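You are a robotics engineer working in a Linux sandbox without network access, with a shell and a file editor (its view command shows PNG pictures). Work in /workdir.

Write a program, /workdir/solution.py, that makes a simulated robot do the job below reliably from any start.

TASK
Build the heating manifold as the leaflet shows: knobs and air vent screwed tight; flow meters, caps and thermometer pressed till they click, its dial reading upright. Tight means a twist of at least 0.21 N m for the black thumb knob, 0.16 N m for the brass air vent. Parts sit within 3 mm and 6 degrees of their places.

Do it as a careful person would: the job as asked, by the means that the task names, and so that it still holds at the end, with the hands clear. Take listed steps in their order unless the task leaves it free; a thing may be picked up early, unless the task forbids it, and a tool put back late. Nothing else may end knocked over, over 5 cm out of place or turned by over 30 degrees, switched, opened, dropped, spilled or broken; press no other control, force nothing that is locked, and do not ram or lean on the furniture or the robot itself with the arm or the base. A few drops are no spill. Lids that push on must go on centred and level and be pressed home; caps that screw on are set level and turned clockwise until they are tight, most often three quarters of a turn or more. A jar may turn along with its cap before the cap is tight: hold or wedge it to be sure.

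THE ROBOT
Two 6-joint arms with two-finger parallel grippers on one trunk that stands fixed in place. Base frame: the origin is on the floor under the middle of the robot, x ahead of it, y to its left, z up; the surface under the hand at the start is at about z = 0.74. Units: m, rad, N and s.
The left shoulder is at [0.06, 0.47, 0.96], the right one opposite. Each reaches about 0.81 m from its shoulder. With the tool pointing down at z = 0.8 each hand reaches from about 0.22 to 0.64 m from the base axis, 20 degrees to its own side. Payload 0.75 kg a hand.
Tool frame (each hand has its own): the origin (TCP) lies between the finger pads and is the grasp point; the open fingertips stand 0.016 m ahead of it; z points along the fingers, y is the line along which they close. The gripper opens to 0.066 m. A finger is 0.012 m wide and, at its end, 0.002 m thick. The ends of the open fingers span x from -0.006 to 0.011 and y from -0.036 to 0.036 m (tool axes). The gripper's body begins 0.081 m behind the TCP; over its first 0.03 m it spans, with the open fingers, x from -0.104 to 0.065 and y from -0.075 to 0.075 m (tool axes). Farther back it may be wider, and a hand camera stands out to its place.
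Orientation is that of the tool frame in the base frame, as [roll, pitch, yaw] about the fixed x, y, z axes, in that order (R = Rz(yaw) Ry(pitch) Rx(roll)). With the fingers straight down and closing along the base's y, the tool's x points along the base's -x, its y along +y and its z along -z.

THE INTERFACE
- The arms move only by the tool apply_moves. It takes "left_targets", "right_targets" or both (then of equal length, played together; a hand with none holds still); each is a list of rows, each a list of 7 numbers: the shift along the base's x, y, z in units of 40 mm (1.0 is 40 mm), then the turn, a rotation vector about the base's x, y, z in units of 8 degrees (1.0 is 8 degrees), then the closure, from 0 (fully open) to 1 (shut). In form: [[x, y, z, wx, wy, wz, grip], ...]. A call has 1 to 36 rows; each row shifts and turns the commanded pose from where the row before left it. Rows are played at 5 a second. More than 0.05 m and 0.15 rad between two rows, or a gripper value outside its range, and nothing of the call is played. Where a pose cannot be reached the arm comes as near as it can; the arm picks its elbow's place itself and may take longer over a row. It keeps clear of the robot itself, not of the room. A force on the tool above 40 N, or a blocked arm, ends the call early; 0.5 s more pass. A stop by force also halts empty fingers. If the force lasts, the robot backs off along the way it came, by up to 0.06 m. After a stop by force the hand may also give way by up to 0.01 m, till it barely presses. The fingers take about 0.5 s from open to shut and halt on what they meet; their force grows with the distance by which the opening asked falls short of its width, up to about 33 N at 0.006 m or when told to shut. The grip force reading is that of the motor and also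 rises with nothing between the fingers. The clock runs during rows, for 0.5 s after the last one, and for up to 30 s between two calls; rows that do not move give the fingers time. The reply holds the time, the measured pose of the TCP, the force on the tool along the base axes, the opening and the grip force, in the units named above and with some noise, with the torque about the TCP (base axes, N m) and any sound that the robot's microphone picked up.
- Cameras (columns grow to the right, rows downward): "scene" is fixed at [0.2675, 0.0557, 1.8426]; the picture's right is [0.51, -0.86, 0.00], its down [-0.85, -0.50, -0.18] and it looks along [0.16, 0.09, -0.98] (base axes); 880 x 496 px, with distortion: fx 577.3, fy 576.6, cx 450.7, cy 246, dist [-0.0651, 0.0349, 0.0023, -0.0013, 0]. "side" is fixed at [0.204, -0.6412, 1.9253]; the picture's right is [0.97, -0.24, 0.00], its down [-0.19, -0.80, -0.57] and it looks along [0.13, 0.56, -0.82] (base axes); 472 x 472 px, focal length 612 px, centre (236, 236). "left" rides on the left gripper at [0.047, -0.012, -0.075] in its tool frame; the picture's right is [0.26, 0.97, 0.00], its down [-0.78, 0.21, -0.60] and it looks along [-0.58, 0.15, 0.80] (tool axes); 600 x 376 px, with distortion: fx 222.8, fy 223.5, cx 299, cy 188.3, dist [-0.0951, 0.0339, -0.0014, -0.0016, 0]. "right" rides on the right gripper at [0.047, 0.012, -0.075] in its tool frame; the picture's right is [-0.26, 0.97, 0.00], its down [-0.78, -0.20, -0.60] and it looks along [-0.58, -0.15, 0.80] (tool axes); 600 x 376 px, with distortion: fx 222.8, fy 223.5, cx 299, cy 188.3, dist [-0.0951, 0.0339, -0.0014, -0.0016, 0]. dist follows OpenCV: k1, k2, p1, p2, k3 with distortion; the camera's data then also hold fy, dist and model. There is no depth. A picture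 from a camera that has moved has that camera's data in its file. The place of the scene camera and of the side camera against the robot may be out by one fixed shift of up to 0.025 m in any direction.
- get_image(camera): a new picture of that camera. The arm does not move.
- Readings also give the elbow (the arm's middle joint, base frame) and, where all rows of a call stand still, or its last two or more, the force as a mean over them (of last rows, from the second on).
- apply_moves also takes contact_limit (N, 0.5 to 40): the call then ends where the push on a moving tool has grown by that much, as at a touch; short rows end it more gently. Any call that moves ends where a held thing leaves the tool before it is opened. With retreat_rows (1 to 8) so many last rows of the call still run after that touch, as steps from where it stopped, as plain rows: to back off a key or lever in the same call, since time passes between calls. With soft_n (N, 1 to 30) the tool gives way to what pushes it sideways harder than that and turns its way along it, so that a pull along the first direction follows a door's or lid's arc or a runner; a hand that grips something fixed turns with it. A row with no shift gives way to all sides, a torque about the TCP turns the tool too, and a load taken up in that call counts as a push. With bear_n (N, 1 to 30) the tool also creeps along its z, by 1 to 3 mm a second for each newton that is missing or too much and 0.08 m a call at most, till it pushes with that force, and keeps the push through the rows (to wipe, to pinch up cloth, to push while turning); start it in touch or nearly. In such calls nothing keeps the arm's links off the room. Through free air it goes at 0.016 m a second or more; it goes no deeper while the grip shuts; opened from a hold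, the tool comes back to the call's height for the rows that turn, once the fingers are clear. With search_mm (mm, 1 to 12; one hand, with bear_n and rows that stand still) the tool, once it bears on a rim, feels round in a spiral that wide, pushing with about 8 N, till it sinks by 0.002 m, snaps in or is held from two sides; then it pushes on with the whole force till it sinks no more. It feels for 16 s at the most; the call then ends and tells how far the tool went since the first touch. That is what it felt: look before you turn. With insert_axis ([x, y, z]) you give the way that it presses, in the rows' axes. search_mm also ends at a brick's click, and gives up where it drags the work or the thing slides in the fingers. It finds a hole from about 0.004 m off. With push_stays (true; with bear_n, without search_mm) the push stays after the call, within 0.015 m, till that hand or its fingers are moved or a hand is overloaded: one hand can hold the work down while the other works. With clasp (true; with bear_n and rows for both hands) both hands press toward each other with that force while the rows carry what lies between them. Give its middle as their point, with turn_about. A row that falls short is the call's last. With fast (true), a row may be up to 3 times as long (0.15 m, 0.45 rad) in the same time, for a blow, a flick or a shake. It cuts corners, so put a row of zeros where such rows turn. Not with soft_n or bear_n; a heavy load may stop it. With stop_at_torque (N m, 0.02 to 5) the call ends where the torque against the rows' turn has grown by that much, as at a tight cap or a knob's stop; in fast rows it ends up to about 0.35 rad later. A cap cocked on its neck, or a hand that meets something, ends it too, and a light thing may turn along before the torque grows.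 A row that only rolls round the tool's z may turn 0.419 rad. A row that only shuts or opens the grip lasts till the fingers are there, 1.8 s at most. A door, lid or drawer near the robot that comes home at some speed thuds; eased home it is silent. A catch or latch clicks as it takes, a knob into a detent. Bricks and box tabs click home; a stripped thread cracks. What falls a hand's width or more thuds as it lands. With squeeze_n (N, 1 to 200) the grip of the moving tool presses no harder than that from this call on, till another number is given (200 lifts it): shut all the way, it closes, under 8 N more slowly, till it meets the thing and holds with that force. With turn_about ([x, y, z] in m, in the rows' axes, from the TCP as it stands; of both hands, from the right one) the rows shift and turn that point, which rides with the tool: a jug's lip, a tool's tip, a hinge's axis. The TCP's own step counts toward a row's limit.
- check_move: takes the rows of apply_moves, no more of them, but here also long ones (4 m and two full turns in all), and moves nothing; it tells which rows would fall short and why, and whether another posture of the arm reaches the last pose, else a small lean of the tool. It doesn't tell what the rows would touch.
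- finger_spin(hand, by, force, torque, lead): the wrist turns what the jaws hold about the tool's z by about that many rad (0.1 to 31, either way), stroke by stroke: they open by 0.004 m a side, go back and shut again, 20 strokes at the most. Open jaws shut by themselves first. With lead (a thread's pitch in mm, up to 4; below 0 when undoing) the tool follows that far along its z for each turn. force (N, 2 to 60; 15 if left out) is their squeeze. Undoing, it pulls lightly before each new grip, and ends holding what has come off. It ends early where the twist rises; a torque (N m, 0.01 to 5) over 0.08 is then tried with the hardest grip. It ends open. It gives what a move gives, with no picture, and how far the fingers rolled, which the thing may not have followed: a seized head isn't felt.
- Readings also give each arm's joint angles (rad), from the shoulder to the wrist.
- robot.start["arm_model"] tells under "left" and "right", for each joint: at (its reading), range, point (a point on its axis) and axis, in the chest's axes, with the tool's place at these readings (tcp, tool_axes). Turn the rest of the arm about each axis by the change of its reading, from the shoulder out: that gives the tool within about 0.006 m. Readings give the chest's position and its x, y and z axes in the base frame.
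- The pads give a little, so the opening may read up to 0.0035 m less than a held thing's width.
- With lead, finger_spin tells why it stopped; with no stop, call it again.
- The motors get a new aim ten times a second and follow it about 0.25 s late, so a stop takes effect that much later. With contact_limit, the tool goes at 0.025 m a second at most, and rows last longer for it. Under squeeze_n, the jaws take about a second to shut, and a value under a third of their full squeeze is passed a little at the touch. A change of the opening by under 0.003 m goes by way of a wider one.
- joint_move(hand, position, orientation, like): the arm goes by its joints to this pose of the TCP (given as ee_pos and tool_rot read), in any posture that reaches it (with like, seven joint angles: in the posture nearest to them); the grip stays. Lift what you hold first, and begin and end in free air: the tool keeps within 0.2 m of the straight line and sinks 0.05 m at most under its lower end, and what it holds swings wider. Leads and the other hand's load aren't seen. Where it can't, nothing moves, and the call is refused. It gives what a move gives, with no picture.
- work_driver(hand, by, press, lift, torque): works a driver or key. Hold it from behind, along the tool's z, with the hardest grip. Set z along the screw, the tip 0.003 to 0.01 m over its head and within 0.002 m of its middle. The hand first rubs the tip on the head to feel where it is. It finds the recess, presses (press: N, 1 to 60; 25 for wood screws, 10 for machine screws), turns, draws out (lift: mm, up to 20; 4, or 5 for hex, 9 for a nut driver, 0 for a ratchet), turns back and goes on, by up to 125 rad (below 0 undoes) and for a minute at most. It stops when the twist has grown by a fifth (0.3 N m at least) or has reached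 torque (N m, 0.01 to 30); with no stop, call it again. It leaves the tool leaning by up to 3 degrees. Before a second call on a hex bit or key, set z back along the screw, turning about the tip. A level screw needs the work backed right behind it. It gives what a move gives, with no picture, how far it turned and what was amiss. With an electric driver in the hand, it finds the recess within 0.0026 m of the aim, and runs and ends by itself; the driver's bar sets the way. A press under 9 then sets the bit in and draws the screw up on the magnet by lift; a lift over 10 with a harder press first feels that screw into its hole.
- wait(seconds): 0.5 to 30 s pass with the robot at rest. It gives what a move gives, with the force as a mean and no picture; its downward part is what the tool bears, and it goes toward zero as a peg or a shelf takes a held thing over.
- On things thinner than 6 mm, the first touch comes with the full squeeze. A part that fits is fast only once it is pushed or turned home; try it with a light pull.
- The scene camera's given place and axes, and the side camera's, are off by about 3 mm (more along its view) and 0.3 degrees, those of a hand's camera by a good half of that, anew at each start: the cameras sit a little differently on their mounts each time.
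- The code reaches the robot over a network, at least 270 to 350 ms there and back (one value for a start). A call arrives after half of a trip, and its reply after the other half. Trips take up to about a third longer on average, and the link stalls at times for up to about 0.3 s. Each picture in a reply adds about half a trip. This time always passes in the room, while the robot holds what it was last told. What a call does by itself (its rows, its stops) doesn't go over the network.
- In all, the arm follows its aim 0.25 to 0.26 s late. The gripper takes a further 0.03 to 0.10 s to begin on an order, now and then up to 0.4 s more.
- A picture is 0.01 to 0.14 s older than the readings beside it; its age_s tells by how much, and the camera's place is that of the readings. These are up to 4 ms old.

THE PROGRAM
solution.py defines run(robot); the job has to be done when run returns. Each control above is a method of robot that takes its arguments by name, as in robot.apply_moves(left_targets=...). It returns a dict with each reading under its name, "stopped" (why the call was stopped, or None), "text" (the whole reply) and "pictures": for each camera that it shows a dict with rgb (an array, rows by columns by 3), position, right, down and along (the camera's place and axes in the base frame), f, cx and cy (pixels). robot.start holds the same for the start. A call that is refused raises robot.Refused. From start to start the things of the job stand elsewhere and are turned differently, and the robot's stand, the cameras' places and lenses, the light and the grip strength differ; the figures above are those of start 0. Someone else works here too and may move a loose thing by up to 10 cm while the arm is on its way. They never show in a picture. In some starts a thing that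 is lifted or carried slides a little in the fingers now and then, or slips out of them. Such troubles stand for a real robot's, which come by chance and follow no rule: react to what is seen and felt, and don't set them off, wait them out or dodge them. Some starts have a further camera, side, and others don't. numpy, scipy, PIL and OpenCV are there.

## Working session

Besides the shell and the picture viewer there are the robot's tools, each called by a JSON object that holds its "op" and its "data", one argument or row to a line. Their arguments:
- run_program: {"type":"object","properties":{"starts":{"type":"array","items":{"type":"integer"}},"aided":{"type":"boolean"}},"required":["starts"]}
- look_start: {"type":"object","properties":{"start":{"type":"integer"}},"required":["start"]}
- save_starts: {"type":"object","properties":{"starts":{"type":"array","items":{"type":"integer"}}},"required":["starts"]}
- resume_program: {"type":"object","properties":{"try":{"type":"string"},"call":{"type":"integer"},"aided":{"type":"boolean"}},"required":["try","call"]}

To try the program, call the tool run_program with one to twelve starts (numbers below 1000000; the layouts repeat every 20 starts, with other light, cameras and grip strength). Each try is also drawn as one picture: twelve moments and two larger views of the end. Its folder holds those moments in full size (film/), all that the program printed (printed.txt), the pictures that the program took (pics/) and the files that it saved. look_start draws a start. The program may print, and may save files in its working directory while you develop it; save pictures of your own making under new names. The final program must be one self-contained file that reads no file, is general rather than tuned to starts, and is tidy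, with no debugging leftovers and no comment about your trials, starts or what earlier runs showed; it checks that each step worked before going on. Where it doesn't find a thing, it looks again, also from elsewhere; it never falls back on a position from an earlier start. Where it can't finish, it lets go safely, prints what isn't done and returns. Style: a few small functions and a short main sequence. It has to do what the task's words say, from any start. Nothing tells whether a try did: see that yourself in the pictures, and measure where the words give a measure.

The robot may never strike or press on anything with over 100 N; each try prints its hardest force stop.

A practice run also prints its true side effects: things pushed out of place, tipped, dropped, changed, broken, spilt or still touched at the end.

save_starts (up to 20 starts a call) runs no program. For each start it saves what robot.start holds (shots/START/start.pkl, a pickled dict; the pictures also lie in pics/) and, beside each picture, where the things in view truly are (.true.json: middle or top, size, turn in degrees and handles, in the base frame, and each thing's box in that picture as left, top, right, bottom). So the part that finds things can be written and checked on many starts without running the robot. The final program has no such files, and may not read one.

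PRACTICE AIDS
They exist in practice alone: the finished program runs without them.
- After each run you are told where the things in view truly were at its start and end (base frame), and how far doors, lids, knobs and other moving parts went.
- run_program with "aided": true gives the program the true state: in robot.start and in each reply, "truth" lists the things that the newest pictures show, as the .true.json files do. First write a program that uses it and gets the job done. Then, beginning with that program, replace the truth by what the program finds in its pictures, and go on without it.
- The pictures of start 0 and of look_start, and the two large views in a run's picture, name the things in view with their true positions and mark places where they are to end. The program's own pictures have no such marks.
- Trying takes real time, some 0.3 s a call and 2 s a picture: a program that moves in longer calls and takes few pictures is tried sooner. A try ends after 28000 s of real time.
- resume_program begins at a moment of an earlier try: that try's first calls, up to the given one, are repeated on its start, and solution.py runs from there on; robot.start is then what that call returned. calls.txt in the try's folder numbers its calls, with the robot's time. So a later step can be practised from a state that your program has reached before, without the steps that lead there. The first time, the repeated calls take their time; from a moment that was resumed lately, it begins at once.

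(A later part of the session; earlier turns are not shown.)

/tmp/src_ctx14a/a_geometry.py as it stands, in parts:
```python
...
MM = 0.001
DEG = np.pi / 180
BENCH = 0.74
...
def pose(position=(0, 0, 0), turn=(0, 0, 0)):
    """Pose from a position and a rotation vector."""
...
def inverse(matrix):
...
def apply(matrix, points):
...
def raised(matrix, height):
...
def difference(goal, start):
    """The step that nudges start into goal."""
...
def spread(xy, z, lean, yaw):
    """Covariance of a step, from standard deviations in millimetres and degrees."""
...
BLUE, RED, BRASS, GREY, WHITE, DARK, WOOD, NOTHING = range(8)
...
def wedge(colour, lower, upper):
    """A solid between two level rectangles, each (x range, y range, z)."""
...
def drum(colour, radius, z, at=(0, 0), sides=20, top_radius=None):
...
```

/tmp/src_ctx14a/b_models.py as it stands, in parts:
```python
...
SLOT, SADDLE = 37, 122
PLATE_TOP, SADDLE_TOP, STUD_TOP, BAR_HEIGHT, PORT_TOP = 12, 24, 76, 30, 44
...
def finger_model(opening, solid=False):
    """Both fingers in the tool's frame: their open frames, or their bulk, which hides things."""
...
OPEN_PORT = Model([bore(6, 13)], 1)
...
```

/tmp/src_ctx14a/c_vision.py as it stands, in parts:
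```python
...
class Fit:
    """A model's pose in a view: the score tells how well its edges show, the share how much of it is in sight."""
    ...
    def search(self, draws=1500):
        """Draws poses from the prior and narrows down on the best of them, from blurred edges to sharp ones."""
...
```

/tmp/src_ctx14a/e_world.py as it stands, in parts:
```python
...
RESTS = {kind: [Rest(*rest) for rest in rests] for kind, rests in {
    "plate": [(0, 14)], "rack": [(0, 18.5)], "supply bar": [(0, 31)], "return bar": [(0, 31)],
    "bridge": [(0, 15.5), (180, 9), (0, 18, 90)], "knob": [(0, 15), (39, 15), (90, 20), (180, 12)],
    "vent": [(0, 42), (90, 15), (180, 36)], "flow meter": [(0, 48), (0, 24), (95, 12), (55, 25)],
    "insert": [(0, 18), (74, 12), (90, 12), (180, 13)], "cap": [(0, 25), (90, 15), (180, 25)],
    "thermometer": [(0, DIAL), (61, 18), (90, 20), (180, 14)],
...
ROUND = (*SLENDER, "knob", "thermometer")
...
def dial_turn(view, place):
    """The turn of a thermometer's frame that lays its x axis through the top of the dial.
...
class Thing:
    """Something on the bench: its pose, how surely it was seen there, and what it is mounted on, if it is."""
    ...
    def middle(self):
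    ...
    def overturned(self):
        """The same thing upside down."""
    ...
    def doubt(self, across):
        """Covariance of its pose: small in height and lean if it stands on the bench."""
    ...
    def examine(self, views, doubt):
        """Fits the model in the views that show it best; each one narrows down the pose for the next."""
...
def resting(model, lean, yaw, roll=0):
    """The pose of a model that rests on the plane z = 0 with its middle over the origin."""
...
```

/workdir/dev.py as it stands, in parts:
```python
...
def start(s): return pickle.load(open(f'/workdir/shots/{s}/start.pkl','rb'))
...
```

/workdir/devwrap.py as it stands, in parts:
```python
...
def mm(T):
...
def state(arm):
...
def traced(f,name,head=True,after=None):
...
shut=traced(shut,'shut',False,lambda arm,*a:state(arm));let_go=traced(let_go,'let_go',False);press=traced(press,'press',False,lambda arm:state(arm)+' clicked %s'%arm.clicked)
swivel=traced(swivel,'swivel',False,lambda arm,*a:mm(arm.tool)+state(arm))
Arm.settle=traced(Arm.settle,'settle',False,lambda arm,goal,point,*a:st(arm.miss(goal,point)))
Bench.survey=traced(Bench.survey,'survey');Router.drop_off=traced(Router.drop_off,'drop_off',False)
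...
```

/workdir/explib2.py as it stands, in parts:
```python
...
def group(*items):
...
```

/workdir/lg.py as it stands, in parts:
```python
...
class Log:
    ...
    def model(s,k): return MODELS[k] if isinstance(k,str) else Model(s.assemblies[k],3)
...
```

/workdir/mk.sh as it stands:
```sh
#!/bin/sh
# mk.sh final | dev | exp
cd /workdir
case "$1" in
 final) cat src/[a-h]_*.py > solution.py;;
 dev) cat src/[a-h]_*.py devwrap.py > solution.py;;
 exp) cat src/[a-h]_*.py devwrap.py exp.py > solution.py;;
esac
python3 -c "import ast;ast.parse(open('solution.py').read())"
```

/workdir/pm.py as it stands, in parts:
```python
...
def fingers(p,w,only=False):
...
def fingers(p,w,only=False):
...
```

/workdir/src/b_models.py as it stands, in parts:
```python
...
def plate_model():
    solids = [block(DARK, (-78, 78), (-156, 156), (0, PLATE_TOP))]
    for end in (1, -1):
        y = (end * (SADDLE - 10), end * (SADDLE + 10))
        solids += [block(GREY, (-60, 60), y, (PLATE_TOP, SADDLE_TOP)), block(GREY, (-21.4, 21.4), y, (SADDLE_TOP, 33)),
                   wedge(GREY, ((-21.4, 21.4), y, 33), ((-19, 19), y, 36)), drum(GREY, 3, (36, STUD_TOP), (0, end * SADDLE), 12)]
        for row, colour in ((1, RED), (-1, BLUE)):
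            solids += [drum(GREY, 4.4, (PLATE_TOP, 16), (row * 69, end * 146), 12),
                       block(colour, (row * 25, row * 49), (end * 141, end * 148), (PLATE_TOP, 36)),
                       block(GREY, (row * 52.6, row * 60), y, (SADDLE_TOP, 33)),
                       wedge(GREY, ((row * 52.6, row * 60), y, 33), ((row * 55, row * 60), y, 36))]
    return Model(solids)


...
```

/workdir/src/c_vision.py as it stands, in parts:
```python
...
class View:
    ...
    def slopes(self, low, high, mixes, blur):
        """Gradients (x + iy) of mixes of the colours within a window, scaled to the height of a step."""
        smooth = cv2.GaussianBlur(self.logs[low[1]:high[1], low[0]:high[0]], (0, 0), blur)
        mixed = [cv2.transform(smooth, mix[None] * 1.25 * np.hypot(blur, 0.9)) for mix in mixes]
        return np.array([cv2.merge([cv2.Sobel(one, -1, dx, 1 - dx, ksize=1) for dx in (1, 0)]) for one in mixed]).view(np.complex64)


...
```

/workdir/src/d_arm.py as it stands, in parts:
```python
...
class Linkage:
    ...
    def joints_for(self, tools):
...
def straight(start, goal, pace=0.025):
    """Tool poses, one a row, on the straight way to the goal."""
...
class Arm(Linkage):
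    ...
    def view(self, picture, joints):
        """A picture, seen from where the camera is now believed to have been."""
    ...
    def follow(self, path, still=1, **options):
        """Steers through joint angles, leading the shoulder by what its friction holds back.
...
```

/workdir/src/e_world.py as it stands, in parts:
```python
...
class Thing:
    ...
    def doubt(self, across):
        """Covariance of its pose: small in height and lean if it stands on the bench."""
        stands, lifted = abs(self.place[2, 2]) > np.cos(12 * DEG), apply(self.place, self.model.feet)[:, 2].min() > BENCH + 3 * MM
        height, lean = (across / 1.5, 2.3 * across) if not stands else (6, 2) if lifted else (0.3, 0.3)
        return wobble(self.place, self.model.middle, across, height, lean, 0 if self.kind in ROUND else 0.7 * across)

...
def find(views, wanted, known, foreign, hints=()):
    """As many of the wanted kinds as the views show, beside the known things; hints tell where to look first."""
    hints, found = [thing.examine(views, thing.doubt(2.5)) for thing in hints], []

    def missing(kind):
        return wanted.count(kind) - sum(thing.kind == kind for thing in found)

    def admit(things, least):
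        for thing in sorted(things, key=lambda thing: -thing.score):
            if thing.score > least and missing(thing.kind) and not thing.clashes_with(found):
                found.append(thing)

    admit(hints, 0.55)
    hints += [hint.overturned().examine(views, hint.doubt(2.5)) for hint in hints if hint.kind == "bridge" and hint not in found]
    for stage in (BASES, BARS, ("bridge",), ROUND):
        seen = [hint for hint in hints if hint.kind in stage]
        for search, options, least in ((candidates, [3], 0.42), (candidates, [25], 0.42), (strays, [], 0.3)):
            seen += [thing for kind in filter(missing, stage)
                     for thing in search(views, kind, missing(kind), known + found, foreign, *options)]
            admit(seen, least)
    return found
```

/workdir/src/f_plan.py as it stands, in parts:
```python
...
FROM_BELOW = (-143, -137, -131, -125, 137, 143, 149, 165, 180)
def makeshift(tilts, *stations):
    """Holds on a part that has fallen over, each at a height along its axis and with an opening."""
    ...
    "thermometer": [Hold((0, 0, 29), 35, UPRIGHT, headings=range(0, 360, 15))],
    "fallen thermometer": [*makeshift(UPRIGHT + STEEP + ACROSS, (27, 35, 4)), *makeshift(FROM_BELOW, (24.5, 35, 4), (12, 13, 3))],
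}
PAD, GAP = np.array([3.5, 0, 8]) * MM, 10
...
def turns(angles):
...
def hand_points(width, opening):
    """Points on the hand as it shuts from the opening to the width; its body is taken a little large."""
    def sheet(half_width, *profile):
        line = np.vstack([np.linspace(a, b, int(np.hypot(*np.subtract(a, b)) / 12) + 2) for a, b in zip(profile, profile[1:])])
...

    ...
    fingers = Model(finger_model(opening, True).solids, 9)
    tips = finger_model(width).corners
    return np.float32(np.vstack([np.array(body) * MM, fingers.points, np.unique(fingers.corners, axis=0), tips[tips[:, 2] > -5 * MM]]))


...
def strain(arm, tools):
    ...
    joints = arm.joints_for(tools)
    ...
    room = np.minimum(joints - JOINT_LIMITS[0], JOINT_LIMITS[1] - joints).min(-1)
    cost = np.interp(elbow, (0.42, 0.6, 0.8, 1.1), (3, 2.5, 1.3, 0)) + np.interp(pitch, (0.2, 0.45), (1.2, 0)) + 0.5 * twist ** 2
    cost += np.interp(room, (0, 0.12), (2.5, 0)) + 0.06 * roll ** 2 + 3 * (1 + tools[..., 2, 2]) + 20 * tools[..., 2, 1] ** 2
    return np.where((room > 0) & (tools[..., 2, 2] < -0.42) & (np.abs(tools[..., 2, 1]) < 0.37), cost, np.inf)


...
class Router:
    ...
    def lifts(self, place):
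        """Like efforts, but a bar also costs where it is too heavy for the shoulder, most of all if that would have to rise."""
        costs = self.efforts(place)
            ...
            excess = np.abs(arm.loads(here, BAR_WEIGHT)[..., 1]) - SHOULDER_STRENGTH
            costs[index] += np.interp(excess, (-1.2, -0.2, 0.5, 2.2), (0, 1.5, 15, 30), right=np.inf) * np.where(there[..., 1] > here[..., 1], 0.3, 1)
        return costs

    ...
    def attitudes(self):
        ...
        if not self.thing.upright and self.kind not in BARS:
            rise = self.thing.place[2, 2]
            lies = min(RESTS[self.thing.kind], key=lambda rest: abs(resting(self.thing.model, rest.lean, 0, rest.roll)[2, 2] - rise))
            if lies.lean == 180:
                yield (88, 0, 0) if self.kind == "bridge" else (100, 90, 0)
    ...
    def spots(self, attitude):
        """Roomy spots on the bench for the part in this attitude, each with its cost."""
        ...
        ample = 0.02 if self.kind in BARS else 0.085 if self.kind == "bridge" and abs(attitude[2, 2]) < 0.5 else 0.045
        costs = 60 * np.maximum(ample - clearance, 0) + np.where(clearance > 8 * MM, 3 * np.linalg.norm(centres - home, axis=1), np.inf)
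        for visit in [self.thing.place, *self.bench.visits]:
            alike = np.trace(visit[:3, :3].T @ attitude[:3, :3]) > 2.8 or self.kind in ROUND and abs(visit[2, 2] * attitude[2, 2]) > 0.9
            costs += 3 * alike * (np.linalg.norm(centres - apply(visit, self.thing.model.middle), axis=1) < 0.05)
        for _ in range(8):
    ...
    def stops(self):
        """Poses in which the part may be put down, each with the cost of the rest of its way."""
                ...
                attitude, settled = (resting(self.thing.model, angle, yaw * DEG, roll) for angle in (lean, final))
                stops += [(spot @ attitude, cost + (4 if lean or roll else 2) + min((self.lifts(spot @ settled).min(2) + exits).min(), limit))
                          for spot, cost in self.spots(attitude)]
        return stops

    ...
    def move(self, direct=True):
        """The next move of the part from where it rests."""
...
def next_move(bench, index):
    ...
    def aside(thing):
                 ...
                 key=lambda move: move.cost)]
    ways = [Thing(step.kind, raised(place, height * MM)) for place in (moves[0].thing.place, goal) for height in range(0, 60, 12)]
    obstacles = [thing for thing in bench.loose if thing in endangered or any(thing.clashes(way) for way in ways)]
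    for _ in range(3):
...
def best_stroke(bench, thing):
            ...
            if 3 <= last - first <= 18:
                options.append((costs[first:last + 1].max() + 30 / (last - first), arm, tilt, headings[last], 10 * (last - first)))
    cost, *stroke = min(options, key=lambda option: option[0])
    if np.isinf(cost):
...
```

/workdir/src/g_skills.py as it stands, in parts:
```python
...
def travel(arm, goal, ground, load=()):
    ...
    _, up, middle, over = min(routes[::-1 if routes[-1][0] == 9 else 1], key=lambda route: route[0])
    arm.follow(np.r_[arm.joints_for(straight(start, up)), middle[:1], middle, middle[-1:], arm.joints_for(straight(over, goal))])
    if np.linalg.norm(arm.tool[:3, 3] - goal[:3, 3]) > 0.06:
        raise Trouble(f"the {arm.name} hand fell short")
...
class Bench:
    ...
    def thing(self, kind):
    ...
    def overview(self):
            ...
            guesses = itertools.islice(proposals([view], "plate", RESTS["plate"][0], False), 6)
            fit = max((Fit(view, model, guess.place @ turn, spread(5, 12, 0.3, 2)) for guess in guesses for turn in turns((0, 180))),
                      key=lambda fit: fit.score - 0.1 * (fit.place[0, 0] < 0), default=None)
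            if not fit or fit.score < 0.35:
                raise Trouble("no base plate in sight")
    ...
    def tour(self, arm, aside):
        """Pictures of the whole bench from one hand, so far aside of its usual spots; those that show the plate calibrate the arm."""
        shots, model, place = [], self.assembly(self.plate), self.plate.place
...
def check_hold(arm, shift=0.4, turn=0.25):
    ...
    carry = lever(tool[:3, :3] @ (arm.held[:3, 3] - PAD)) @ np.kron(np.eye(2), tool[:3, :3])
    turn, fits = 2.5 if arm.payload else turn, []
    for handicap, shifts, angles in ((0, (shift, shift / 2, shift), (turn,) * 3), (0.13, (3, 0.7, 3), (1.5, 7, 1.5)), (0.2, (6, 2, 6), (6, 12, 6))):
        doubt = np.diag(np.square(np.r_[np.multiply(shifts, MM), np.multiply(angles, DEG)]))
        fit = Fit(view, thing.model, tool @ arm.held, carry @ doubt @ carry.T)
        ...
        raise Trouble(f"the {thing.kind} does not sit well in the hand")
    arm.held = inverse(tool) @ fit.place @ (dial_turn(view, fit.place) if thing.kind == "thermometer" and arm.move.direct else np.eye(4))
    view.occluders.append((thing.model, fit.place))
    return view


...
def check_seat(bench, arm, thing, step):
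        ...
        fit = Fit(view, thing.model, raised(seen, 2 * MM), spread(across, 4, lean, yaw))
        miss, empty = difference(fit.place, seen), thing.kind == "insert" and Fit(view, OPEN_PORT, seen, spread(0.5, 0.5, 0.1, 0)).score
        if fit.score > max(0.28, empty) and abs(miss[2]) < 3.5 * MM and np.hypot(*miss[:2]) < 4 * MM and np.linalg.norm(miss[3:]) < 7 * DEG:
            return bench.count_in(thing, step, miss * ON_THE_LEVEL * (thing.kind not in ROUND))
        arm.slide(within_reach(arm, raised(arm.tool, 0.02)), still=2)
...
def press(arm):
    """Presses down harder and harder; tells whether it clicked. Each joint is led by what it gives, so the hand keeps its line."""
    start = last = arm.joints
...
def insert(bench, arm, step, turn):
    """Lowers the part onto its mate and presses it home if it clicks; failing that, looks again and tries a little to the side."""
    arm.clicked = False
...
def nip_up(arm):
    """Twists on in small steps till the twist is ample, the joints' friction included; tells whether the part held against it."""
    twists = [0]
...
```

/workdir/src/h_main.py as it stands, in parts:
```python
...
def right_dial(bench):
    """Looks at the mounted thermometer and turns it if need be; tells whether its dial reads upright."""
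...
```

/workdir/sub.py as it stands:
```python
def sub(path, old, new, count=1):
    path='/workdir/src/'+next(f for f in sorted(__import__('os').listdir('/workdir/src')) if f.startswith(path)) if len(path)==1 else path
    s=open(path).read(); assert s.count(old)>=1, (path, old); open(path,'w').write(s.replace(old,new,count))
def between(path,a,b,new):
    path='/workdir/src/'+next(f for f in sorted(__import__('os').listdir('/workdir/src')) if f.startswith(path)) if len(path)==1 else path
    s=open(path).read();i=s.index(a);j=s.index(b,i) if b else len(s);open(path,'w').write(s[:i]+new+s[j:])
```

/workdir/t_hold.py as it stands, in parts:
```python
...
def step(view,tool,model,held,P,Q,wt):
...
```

```bash
cd /workdir; python3 - <<'E'
exec(open('sub.py').read())
sub('b','''                   wedge(GREY, ((-21.4, 21.4), y, 33), ((-19, 19), y, 36)), drum(GREY, 3, (36, STUD_TOP), (0, end * SADDLE), 12)]
''','''                   wedge(GREY, ((-21.4, 21.4), y, 33), ((-19, 19), y, 36)),
                   drum(GREY, 3, (36, STUD_TOP), (0, end * SADDLE), 12)]
''')
sub('c','''        return np.array([cv2.merge([cv2.Sobel(one, -1, dx, 1 - dx, ksize=1) for dx in (1, 0)]) for one in mixed]).view(np.complex64)
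''','''        gradients = [cv2.merge([cv2.Sobel(one, -1, dx, 1 - dx, ksize=1) for dx in (1, 0)]) for one in mixed]
        return np.array(gradients).view(np.complex64)
''')
sub('e','''        stands, lifted = abs(self.place[2, 2]) > np.cos(12 * DEG), apply(self.place, self.model.feet)[:, 2].min() > BENCH + 3 * MM
''','''        stands = abs(self.place[2, 2]) > np.cos(12 * DEG)
        lifted = apply(self.place, self.model.feet)[:, 2].min() > BENCH + 3 * MM
''')
sub('e','''    hints += [hint.overturned().examine(views, hint.doubt(2.5)) for hint in hints if hint.kind == "bridge" and hint not in found]
''','''    hints += [hint.overturned().examine(views, hint.doubt(2.5))
              for hint in hints if hint.kind == "bridge" and hint not in found]
''')
sub('f','''(27, 35, 4)), *makeshift(FROM_BELOW, (24.5, 35, 4), (12, 13, 3))],''','''(27, 35, 4)),
                           *makeshift(FROM_BELOW, (24.5, 35, 4), (12, 13, 3))],''')
sub('f','''    tips = finger_model(width).corners
    return np.float32(np.vstack([np.array(body) * MM, fingers.points, np.unique(fingers.corners, axis=0), tips[tips[:, 2] > -5 * MM]]))
''','''    tips = [corner for corner in finger_model(width).corners if corner[2] > -5 * MM]
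    return np.float32(np.vstack([np.array(body) * MM, fingers.points, np.unique(fingers.corners, axis=0), tips]))
''')
sub('f','''    cost = np.interp(elbow, (0.42, 0.6, 0.8, 1.1), (3, 2.5, 1.3, 0)) + np.interp(pitch, (0.2, 0.45), (1.2, 0)) + 0.5 * twist ** 2
    cost += np.interp(room, (0, 0.12), (2.5, 0)) + 0.06 * roll ** 2 + 3 * (1 + tools[..., 2, 2]) + 20 * tools[..., 2, 1] ** 2
''','''    cost = (np.interp(elbow, (0.42, 0.6, 0.8, 1.1), (3, 2.5, 1.3, 0)) + np.interp(pitch, (0.2, 0.45), (1.2, 0))
            + np.interp(room, (0, 0.12), (2.5, 0)) + 0.5 * twist ** 2 + 0.06 * roll ** 2
            + 3 * (1 + tools[..., 2, 2]) + 20 * tools[..., 2, 1] ** 2)
''')
sub('f','''            costs[index] += np.interp(excess, (-1.2, -0.2, 0.5, 2.2), (0, 1.5, 15, 30), right=np.inf) * np.where(there[..., 1] > here[..., 1], 0.3, 1)
''','''            heaviness = np.interp(excess, (-1.2, -0.2, 0.5, 2.2), (0, 1.5, 15, 30), right=np.inf)
            costs[index] += heaviness * np.where(there[..., 1] > here[..., 1], 0.3, 1)
''')
sub('f','''            rise = self.thing.place[2, 2]
            lies = min(RESTS[self.thing.kind], key=lambda rest: abs(resting(self.thing.model, rest.lean, 0, rest.roll)[2, 2] - rise))
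''','''            model, rise = self.thing.model, self.thing.place[2, 2]
            lies = min(RESTS[self.thing.kind], key=lambda rest: abs(resting(model, rest.lean, 0, rest.roll)[2, 2] - rise))
''')
sub('f','''        costs = 60 * np.maximum(ample - clearance, 0) + np.where(clearance > 8 * MM, 3 * np.linalg.norm(centres - home, axis=1), np.inf)
''','''        costs = 60 * np.maximum(ample - clearance, 0) + 3 * np.linalg.norm(centres - home, axis=1)
        costs[clearance <= 8 * MM] = np.inf
''')
sub('f','''            alike = np.trace(visit[:3, :3].T @ attitude[:3, :3]) > 2.8 or self.kind in ROUND and abs(visit[2, 2] * attitude[2, 2]) > 0.9
''','''            turn = visit[:3, :3].T @ attitude[:3, :3]
            alike = np.trace(turn) > 2.8 or self.kind in ROUND and abs(visit[2, 2] * attitude[2, 2]) > 0.9
''')
sub('f','''                stops += [(spot @ attitude, cost + (4 if lean or roll else 2) + min((self.lifts(spot @ settled).min(2) + exits).min(), limit))
                          for spot, cost in self.spots(attitude)]
''','''                for spot, cost in self.spots(attitude):
                    onward = min((self.lifts(spot @ settled).min(2) + exits).min(), limit)
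                    stops.append((spot @ attitude, cost + (4 if lean or roll else 2) + onward))
''')
sub('f','''    ways = [Thing(step.kind, raised(place, height * MM)) for place in (moves[0].thing.place, goal) for height in range(0, 60, 12)]
''','''    ways = [Thing(step.kind, raised(end, height * MM)) for end in (moves[0].thing.place, goal) for height in range(0, 60, 12)]
''')
sub('f','''                options.append((costs[first:last + 1].max() + 30 / (last - first), arm, tilt, headings[last], 10 * (last - first)))
''','''                cost = costs[first:last + 1].max() + 30 / (last - first)
                options.append((cost, arm, tilt, headings[last], 10 * (last - first)))
''')
sub('g','''    arm.follow(np.r_[arm.joints_for(straight(start, up)), middle[:1], middle, middle[-1:], arm.joints_for(straight(over, goal))])
''','''    ascent, descent = arm.joints_for(straight(start, up)), arm.joints_for(straight(over, goal))
    arm.follow(np.r_[ascent, middle[:1], middle, middle[-1:], descent])
''')
sub('g','''            fit = max((Fit(view, model, guess.place @ turn, spread(5, 12, 0.3, 2)) for guess in guesses for turn in turns((0, 180))),
                      key=lambda fit: fit.score - 0.1 * (fit.place[0, 0] < 0), default=None)
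''','''            fits = [Fit(view, model, guess.place @ turn, spread(5, 12, 0.3, 2)) for guess in guesses for turn in turns((0, 180))]
            fit = max(fits, key=lambda fit: fit.score - 0.1 * (fit.place[0, 0] < 0), default=None)
''')
sub('g','''"""Pictures of the whole bench from one hand, so far aside of its usual spots; those that show the plate calibrate the arm."""''',
 '''"""Pictures of the bench from one hand, so far aside of its usual spots; those of the plate calibrate the arm."""''')
sub('g','''    turn, fits = 2.5 if arm.payload else turn, []
    for handicap, shifts, angles in ((0, (shift, shift / 2, shift), (turn,) * 3), (0.13, (3, 0.7, 3), (1.5, 7, 1.5)), (0.2, (6, 2, 6), (6, 12, 6))):
''','''    steady, fits = (0, (shift, shift / 2, shift), (2.5 if arm.payload else turn,) * 3), []
    for handicap, shifts, angles in (steady, (0.13, (3, 0.7, 3), (1.5, 7, 1.5)), (0.2, (6, 2, 6), (6, 12, 6))):
''')
sub('g','''    arm.held = inverse(tool) @ fit.place @ (dial_turn(view, fit.place) if thing.kind == "thermometer" and arm.move.direct else np.eye(4))
''','''    arm.held = inverse(tool) @ fit.place
    if thing.kind == "thermometer" and arm.move.direct:
        arm.held = arm.held @ dial_turn(view, fit.place)
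''')
sub('g','''        miss, empty = difference(fit.place, seen), thing.kind == "insert" and Fit(view, OPEN_PORT, seen, spread(0.5, 0.5, 0.1, 0)).score
        if fit.score > max(0.28, empty) and abs(miss[2]) < 3.5 * MM and np.hypot(*miss[:2]) < 4 * MM and np.linalg.norm(miss[3:]) < 7 * DEG:
''','''        empty = Fit(view, OPEN_PORT, seen, spread(0.5, 0.5, 0.1, 0)).score if thing.kind == "insert" else 0
        miss = difference(fit.place, seen)
        near = abs(miss[2]) < 3.5 * MM and np.hypot(*miss[:2]) < 4 * MM and np.linalg.norm(miss[3:]) < 7 * DEG
        if near and fit.score > max(0.28, empty):
''')
sub('g','''"""Presses down harder and harder; tells whether it clicked. Each joint is led by what it gives, so the hand keeps its line."""''',
 '''"""Presses down ever harder; tells whether it clicked. Each joint is led by what it gives, so the hand keeps its line."""''')
sub('g','''"""Lowers the part onto its mate and presses it home if it clicks; failing that, looks again and tries a little to the side."""''',
 '''"""Lowers the part onto its mate and presses home one that clicks; failing that, looks again and tries a little aside."""''')
sub('g','''"""Twists on in small steps till the twist is ample, the joints' friction included; tells whether the part held against it."""''',
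 '''"""Twists on in small steps till the twist, with the joints' friction, is ample; tells whether the part resisted."""''')
E
sh mk.sh final; awk 'length>128 {print FILENAME": "FNR": "$0}' src/[a-h]_*.py; cat tp.sh; sed -n 1,200p t_plan.py | head -60
```

```text
src/g_skills.py: 95:             fits = [Fit(view, model, guess.place @ turn, spread(5, 12, 0.3, 2)) for guess in guesses for turn in turns((0, 180))]
(python3 t_plan.py 120 121 122 123 124 125 126 127 128 129 > /tmp/o1 2>&1 &  python3 t_plan.py 130 131 132 133 134 135 136 137 138 139 > /tmp/o2 2>&1; wait); cat /tmp/o1 /tmp/o2 | python3 -c "
import sys,re
for l in sys.stdin:
    l=l.replace('np.int64','');l=re.sub(r'\d+\.stroke ([lr]) \[(\d+), \(?[-\d]+\)?, (\d+)\]',r'S\3',l);l=re.sub(r'\d+\.~[LR]:[a-z ]*\([-\d,]*\)->\([-\d,]*\) c[0-4]\.\d t\d+(?= \||$)','~',l);print(l.strip().replace(' | ',' '))
"
import os;os.environ['OPENBLAS_NUM_THREADS']='1'
exec(open('replay.py').read())
import sys
cv2.setNumThreads(1)
class Fk: pass
def bench_of(n):
    d=pickle.load(open(f'v/found{n}.pkl','rb'));r=Fk();r.start=pickle.load(open(f'shots/{n}/start.pkl','rb'));b=Bench(r)
    for a,e in zip(b.arms,d['errors']): a.errors=e
    b.plate=Thing('plate',d['plate']);b.fixed=[b.plate]+[Thing(k,p) for k,p,s in d['found'] if k=='rack'];b.loose=[Thing(k,p) for k,p,s in d['found'] if k!='rack'];b.foreign=d['foreign'];b.scenery=d['scenery'];b.scenery[:60]=np.where(b.scenery[:60]>.5,1,0);b.scenery[GRID[:,0,0]<PLATFORM_EDGE+np.mean([a.errors[12] for a in b.arms])]=PLATFORM_HEIGHT;return b
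def tilt(T): return np.degrees(np.arccos(np.clip(-T[2,2],-1,1)))
def simulate(n,verbose=False,b=None,first=0,last=20):
    b=b or bench_of(n);R=np.random.default_rng(int(n));out=[];t=time.time();moves=0
    try:
      for i,step in list(enumerate(STEPS))[first:last]:
        b.visits=[]
        for k in range(8):
            m=next_move(b,i);a=m.arm;a.move,a.held=m,inverse(m.grip);P=pose(apply(inverse(a.held),PAD));a.held=a.held@P@pose(R.normal(0,.001,3),R.normal(0,2*DEG,3)*(1,1,.3))@inverse(P);ld=abs(a.loads(a.joints_for(m.thing.place@m.grip),6)[1]);place,turn=m.router.drop_off(a,m.direct);moves+=1;own=place is m.router.goal
            T0=m.thing.place@m.grip;T1=place@turn@m.grip;g=m.router.ground
            c=[g.crowding(T[None],hand_points(m.width,m.width+GAP))[0] for T in (T0,T1)]
            line='%s%s:%s(%.0f,%.0f)%s c%.1f t%.0f'%('' if own else '~',a.name[0].upper(),m.thing.kind[:5],*(m.thing.middle[:2]*1000),'' if own else '->(%.0f,%.0f)'%tuple(place[:2,3]*1000),m.cost,tilt(T1))+(' crowd%s/%s'%tuple(c) if max(c)>1 else '')
            line+=" L%.1f/%.1f e%.2f"%(ld,abs(a.loads(a.joints_for(T1),6)[1]),min(a.joints_for(raised(T,.1))[2] for T in (T0,T1))) if m.thing.kind in BARS else ""
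            if verbose or not own or m.cost>6.5 or max(c)>1 or m.thing.kind in BARS: out.append('%d.'%i+line)
            m.thing.place=place@turn;b.visits.append(place)
            if not m.thing.upright:
                lean=next((r.lean for r in RESTS[m.thing.kind] if 60<r.lean<120),90);z=m.thing.place[:3,2];m.thing.place=pose((*m.thing.middle[:2],BENCH))@resting(m.thing.model,lean,np.arctan2(z[1],z[0]))
            if own: break
        else: raise Trouble('loop')
        m.thing.place=b.goal(step)@turn
        if step.kind in TORQUES:
            s=best_stroke(b,m.thing)
            if verbose or s[3]<120: out.append('%d.stroke %s %s'%(i,s[0].name[0],s[1:]))
        m.thing.base=b.thing(step.base);b.loose.remove(m.thing);b.fixed.append(m.thing)
    except Trouble as e: out.append('TROUBLE %d %s'%(i,e))
    print(n,'moves',moves,'%.0fs'%(time.time()-t),' | '.join(out),flush=True);return b
if __name__=='__main__':
    for n in sys.argv[1:]: simulate(n,len(sys.argv)==2)
```

```bash
cd /workdir; python3 - <<'E'
exec(open('sub.py').read())
sub('g','''            fits = [Fit(view, model, guess.place @ turn, spread(5, 12, 0.3, 2)) for guess in guesses for turn in turns((0, 180))]
''','''            fits = [Fit(view, model, guess.place @ turn, spread(5, 12, 0.3, 2))
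                    for guess in guesses for turn in turns((0, 180))]
''')
E
sh mk.sh final; cat t_find.py | head -40; head -20 replay.py; time sh tp.sh | cut -c1-260
```

```text
import os;os.environ['OPENBLAS_NUM_THREADS']='1'
exec(open('replay.py').read())
import sys
cv2.setNumThreads(1)
KIND={'red-banded supply bar':'supply bar','blue-banded return bar':'return bar','clamp bridge':'bridge','brass valve insert':'insert','black thumb knob':'knob','flow meter':'flow meter','blue valve cap':'cap'}
def truths(n):
    out={}
    for f in glob.glob(f'shots/{n}/pics/*.true.json'):
        d=json.load(open(f));d=d if isinstance(d,list) else d.get('things',d)
        for t in d:
            if t['name'] in KIND: out[tuple(t['centre'])]=(KIND[t['name']],np.array(t['centre']),t)
    return list(out.values())
LOG=[];_c=candidates
def candidates(*a):
    for t in _c(*a): LOG.append(t);yield t
for folder in sys.argv[1:]:
    n=folder.split('start')[-1];LOG.clear();t=time.time()
    b,views=replay_views(folder);F=find(views,WANT,b.fixed,b.foreign)
    TT=truths(n);mid=lambda f:f.middle
    pairs=[min(((mid(f)-c)[:2] for f in F if f.kind==k),key=np.linalg.norm,default=np.ones(2)) for k,c,_ in TT];off=np.median(pairs,0)
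    err=np.linalg.norm(pairs-off,axis=1)*1000
    fmt=lambda f:'%s%s %.2f'%(f.kind[:6],'' if f.upright else '/lying',f.score)
    R=sorted([f for f in LOG if f not in F and f.score],key=lambda f:-f.score)
    M=[]
    for o in F:
        r=[f for f in R if f.kind!='rack' and f.clashes(o) and (f.kind!=o.kind or abs(f.place[2,2]-o.place[2,2])>.3 or 'bar' in f.kind and f.place[0,0]*o.place[0,0]<0) and o.kind!='rack']
        if r: M.append((o.score-r[0].score,fmt(o)+' vs '+fmt(r[0])))
    print(n,len(F),'%.0fs'%(time.time()-t),'maxerr %.1f of %d'%(err.max(),len(err)),'| low',*[fmt(f) for f in sorted(F,key=lambda f:f.score)[:3]],'| false',*[fmt(f)+str(f.middle[:2].round(2)) for f in R if f.kind!='rack' and not any(f.clashes(o) for o in F if o.kind!='rack')][:2],'| rival',*[m[1] for m in sorted(M)[:2]],'| lying',*[fmt(f) for f in F if not f.upright])
    for e,(k,c,t) in zip(err,TT):
        if e>5: print('   MISSED',k,c,t.get('tilt'),'%.0f'%e)
    if len(F)<21: print('   lacking',collections.Counter(WANT)-collections.Counter(f.kind for f in F))
    pickle.dump(dict(found=[(f.kind,f.place,f.score) for f in F],plate=b.plate.place,foreign=b.foreign,scenery=b.scenery,errors=[a.errors for a in b.arms]),open(f'v/found{n}.pkl','wb'))
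exec(open('/workdir/core.py').read())
import glob,json,time,os,resource
from PIL import Image
def pic_files(folder): return [f for f in sorted(glob.glob(folder+'/pics/*.png'),key=lambda f:int(os.path.basename(f).split('_')[0])) if not os.path.basename(f).startswith('000_')]
def read_pic(f):
    p=json.load(open(f[:-4]+'.json'));p['rgb']=np.array(Image.open(f).convert('RGB'));return p
class Replay:
    def __init__(s,folder):
        n=folder.rstrip('/').split('start')[-1];s.files=iter(pic_files(folder))
        s.start=pickle.load(open(f'/workdir/shots/{n}/start.pkl','rb')) if os.path.exists(f'/workdir/shots/{n}/start.pkl') else None
    def get_image(s,camera):
        f=next(s.files);assert camera in f,(camera,f);return {'pictures':{camera:read_pic(f)}}
def replay_views(folder):
    global travel,park
    keep=travel,park;travel=park=lambda *a:None
    b=Bench(Replay(folder));views=[b.overview()]+[v for arm in b.arms for v in b.tour(arm,(0,0))]
    travel,park=keep
    b.scenery[GRID[:,0,0]<PLATFORM_EDGE+np.mean([a.errors[12] for a in b.arms])]=PLATFORM_HEIGHT;b.foreign|=b.scenery>0
    return b,views
WANT=[s.kind for s in STEPS]+['rack']
120 moves 25 17s 0.~L:cap(658,37)->(664,424) c7.9 t44 0.L:suppl(389,107) c1.3 t25 L11.7/15.5 e0.99 1.L:retur(305,43) c0.1 t10 L12.5/14.8 e1.00 ~ ~ S90 S80 16.R:cap(425,-181) c4.0 t41 crowd0.0/1.2 ~ ~
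121 moves 24 19s 0.~L:knob(602,40)->(424,424) c6.2 t41 0.~L:suppl(365,21)->(524,477) c5.3 t18 L13.9/11.8 e1.38 0.L:suppl(524,484) c1.1 t25 L13.3/15.3 e1.07 1.L:retur(220,52) c0.5 t10 L12.6/14.6 e1.00 ~ 3.~R:bridg(563,-103)->(304,-16) c5.3 t18 S90
122 moves 23 16s 0.~L:cap(602,-8)->(324,-196) c8.2 t44 0.L:suppl(311,11) c0.8 t25 L12.8/15.4 e1.01 1.L:retur(231,34) c0.1 t10 L11.9/14.8 e1.00 ~ ~ S90
123 moves 23 14s 0.L:suppl(401,13) c2.5 t36 L13.9/15.6 e1.10 1.L:retur(313,58) c0.3 t18 L12.2/15.2 e1.02 ~ ~ S100 S80 18.R:cap(587,-133) c6.1 t49 crowd0.0/1.2 ~
124 moves 24 17s 0.L:suppl(326,34) c0.8 t25 L12.5/15.3 e1.05 1.L:retur(258,56) c0.5 t10 L12.4/14.8 e1.02 ~ ~ S90 9.~L:cap(619,48)->(324,44) c7.2 t41 10.~L:inser(598,98)->(344,-56) c5.3 t31
125 moves 22 17s 0.L:suppl(343,55) c0.7 t25 L12.3/15.3 e1.05 1.~L:bridg(391,3)->(344,64) c7.4 t10 crowd3.0/0.0 1.L:retur(264,-18) c2.7 t31 L13.8/14.9 e0.93 ~ S90 10.L:flow (543,411) c6.2 t56 crowd3.0/0.0 18.R:cap(325,-250) c3.7 t45 crowd0.0/1.2
126 moves 23 20s 0.~L:cap(598,38)->(604,344) c6.3 t41 0.L:suppl(341,62) c0.8 t25 L12.6/15.3 e1.07 1.L:retur(257,77) c0.1 t10 L11.7/14.7 e1.05 ~ S90 ~
127 moves 23 20s 0.L:suppl(329,31) c0.8 t25 L13.2/15.4 e1.04 1.L:retur(224,5) c0.4 t10 L13.5/14.8 e1.02 ~ ~ 6.L:vent(387,234) c10.7 t50 crowd7.0/0.0 S90 9.~L:inser(579,87)->(304,64) c5.9 t31 18.R:cap(671,-122) c4.3 t45 crowd0.0/1.2
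128 moves 24 18s 0.~L:cap(622,34)->(484,424) c6.7 t44 0.L:suppl(343,81) c0.7 t25 L11.8/15.4 e1.01 1.L:retur(261,59) c0.1 t10 L11.9/14.8 e1.00 ~ 3.~R:bridg(239,-210)->(304,-16) c6.3 t10 ~ S90
129 moves 23 17s 0.~L:knob(592,-23)->(484,544) c11.2 t49 0.L:suppl(336,89) c0.3 t18 L11.9/14.8 e1.11 1.L:retur(247,116) c0.0 t0 L10.9/14.4 e1.03 ~ S100 S90 ~
130 moves 23 26s 0.~R:cap(582,-8)->(564,-176) c7.0 t41 0.L:suppl(324,51) c0.7 t25 L12.3/15.3 e1.05 1.L:retur(257,51) c0.5 t10 L13.1/14.5 e1.01 ~ ~ S90 10.L:flow (243,401) c6.8 t56 crowd3.0/0.0
131 moves 23 15s 0.~L:flow (386,82)->(644,304) c6.3 t41 0.L:suppl(340,51) c0.8 t25 L12.2/15.3 e1.06 1.L:retur(254,5) c0.1 t10 L12.9/14.7 e1.04 ~ ~ S90 14.L:inser(622,110) c4.7 t41 crowd1.2/0.0 18.R:cap(508,-240) c4.1 t45 crowd0.0/1.2 19.L:therm(567,294) c4.3 t
132 moves 22 12s 0.~R:cap(615,-22)->(464,-176) c8.4 t44 0.L:suppl(336,41) c0.7 t25 L12.5/15.2 e1.08 1.L:retur(223,37) c0.3 t10 L12.1/14.8 e0.98 ~ S90
133 moves 25 18s 0.~L:therm(625,133)->(344,444) c7.5 t25 0.~L:cap(659,42)->(664,284) c9.6 t50 0.~L:suppl(391,91)->(371,84) c5.5 t10 L13.1/14.0 e1.15 0.L:suppl(364,84) c3.0 t36 L11.8/15.7 e1.08 1.L:retur(294,70) c0.4 t18 L11.8/15.2 e1.00 ~ ~ S100 S80
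134 moves 24 17s 0.L:suppl(385,111) c0.9 t25 L12.1/15.5 e1.01 1.L:retur(274,110) c0.1 t10 L11.1/14.8 e1.03 ~ S90 S80 17.~R:cap(725,-174)->(364,104) c6.0 t44 18.~R:cap(646,-35)->(364,104) c6.2 t44 ~
135 moves 26 22s 0.~L:cap(648,80)->(384,224) c6.7 t44 0.L:suppl(380,28) c1.3 t31 L13.6/15.2 e1.16 1.L:retur(309,114) c0.1 t10 L11.6/14.8 e1.01 ~ ~ S90 S80 ~ ~ 19.~L:therm(641,225)->(364,124) c7.0 t31 crowd1.2/0.0
136 moves 23 45s 0.L:suppl(322,29) c0.7 t25 L12.9/15.3 e1.06 1.L:retur(230,67) c0.1 t10 L11.5/14.7 e1.04 ~ S90 10.~L:flow (581,362)->(264,133) c9.8 t5 14.~L:inser(551,301)->(264,118) c11.0 t0
137 moves 23 14s 0.~L:knob(584,-16)->(544,424) c8.8 t44 0.L:suppl(341,101) c2.7 t25 L13.9/15.3 e0.97 1.L:retur(266,32) c0.1 t10 L13.0/14.8 e1.02 ~ S90 10.~L:cap(587,90)->(304,64) c7.0 t41 crowd1.2/0.0
138 moves 26 26s 0.~L:inser(671,122)->(324,-156) c7.8 t41 0.~L:cap(645,36)->(364,424) c9.6 t50 0.~L:suppl(414,-1)->(444,477) c9.6 t31 L14.3/9.2 e1.42 0.L:suppl(444,484) c2.7 t41 L12.6/15.6 e1.12 1.L:retur(299,50) c0.4 t18 L12.3/15.3 e0.98 ~ ~ S100 S80 19.~L:th
139 moves 26 20s 0.~L:cap(654,71)->(504,564) c8.1 t44 0.L:suppl(361,162) c0.3 t18 L11.0/15.1 e1.01 1.L:retur(290,142) c0.1 t0 L11.1/14.6 e0.97 3.~R:bridg(557,-56)->(344,144) c7.3 t41 ~ S90 S90 10.~L:cap(656,184)->(344,144) c5.8 t41 ~ 19.~L:therm(720,387)->(344
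real	3m36.680s
user	6m25.622s
sys	0m4.580s
```

```bash
cd /workdir; cp exp.py exp_035.py; cat > exp.py <<'E'

import re
N=int(re.search(r'start(\d+)',os.getcwd()).group(1));_mount=mount
def mount(bench,arm,step,turn):
    off={1:8,2:-15,6:25,7:-6,8:-40,9:5}.get(N%20,0)*(step.kind=='thermometer' and N>=1000)
    return _mount(bench,arm,step,turn@pose(turn=(0,0,off*DEG)))
E
python3 - <<'E'
s=open('devwrap.py').read()
s=s.replace("Arm.settle=traced(","dial_error=traced(dial_error,'dial_error',False);turn_dial=traced(turn_dial,'turn_dial');nip_up=traced(nip_up,'nip_up')\nArm.settle=traced(",1)
s=s.replace("lambda arm,*a:mm(arm.tool)+state(arm))","lambda arm,*a:mm(arm.tool)+state(arm)+' M%.2f'%arm.twist)")
open('devwrap.py','w').write(s)
E
sh mk.sh exp
```

```text
(no output)
```

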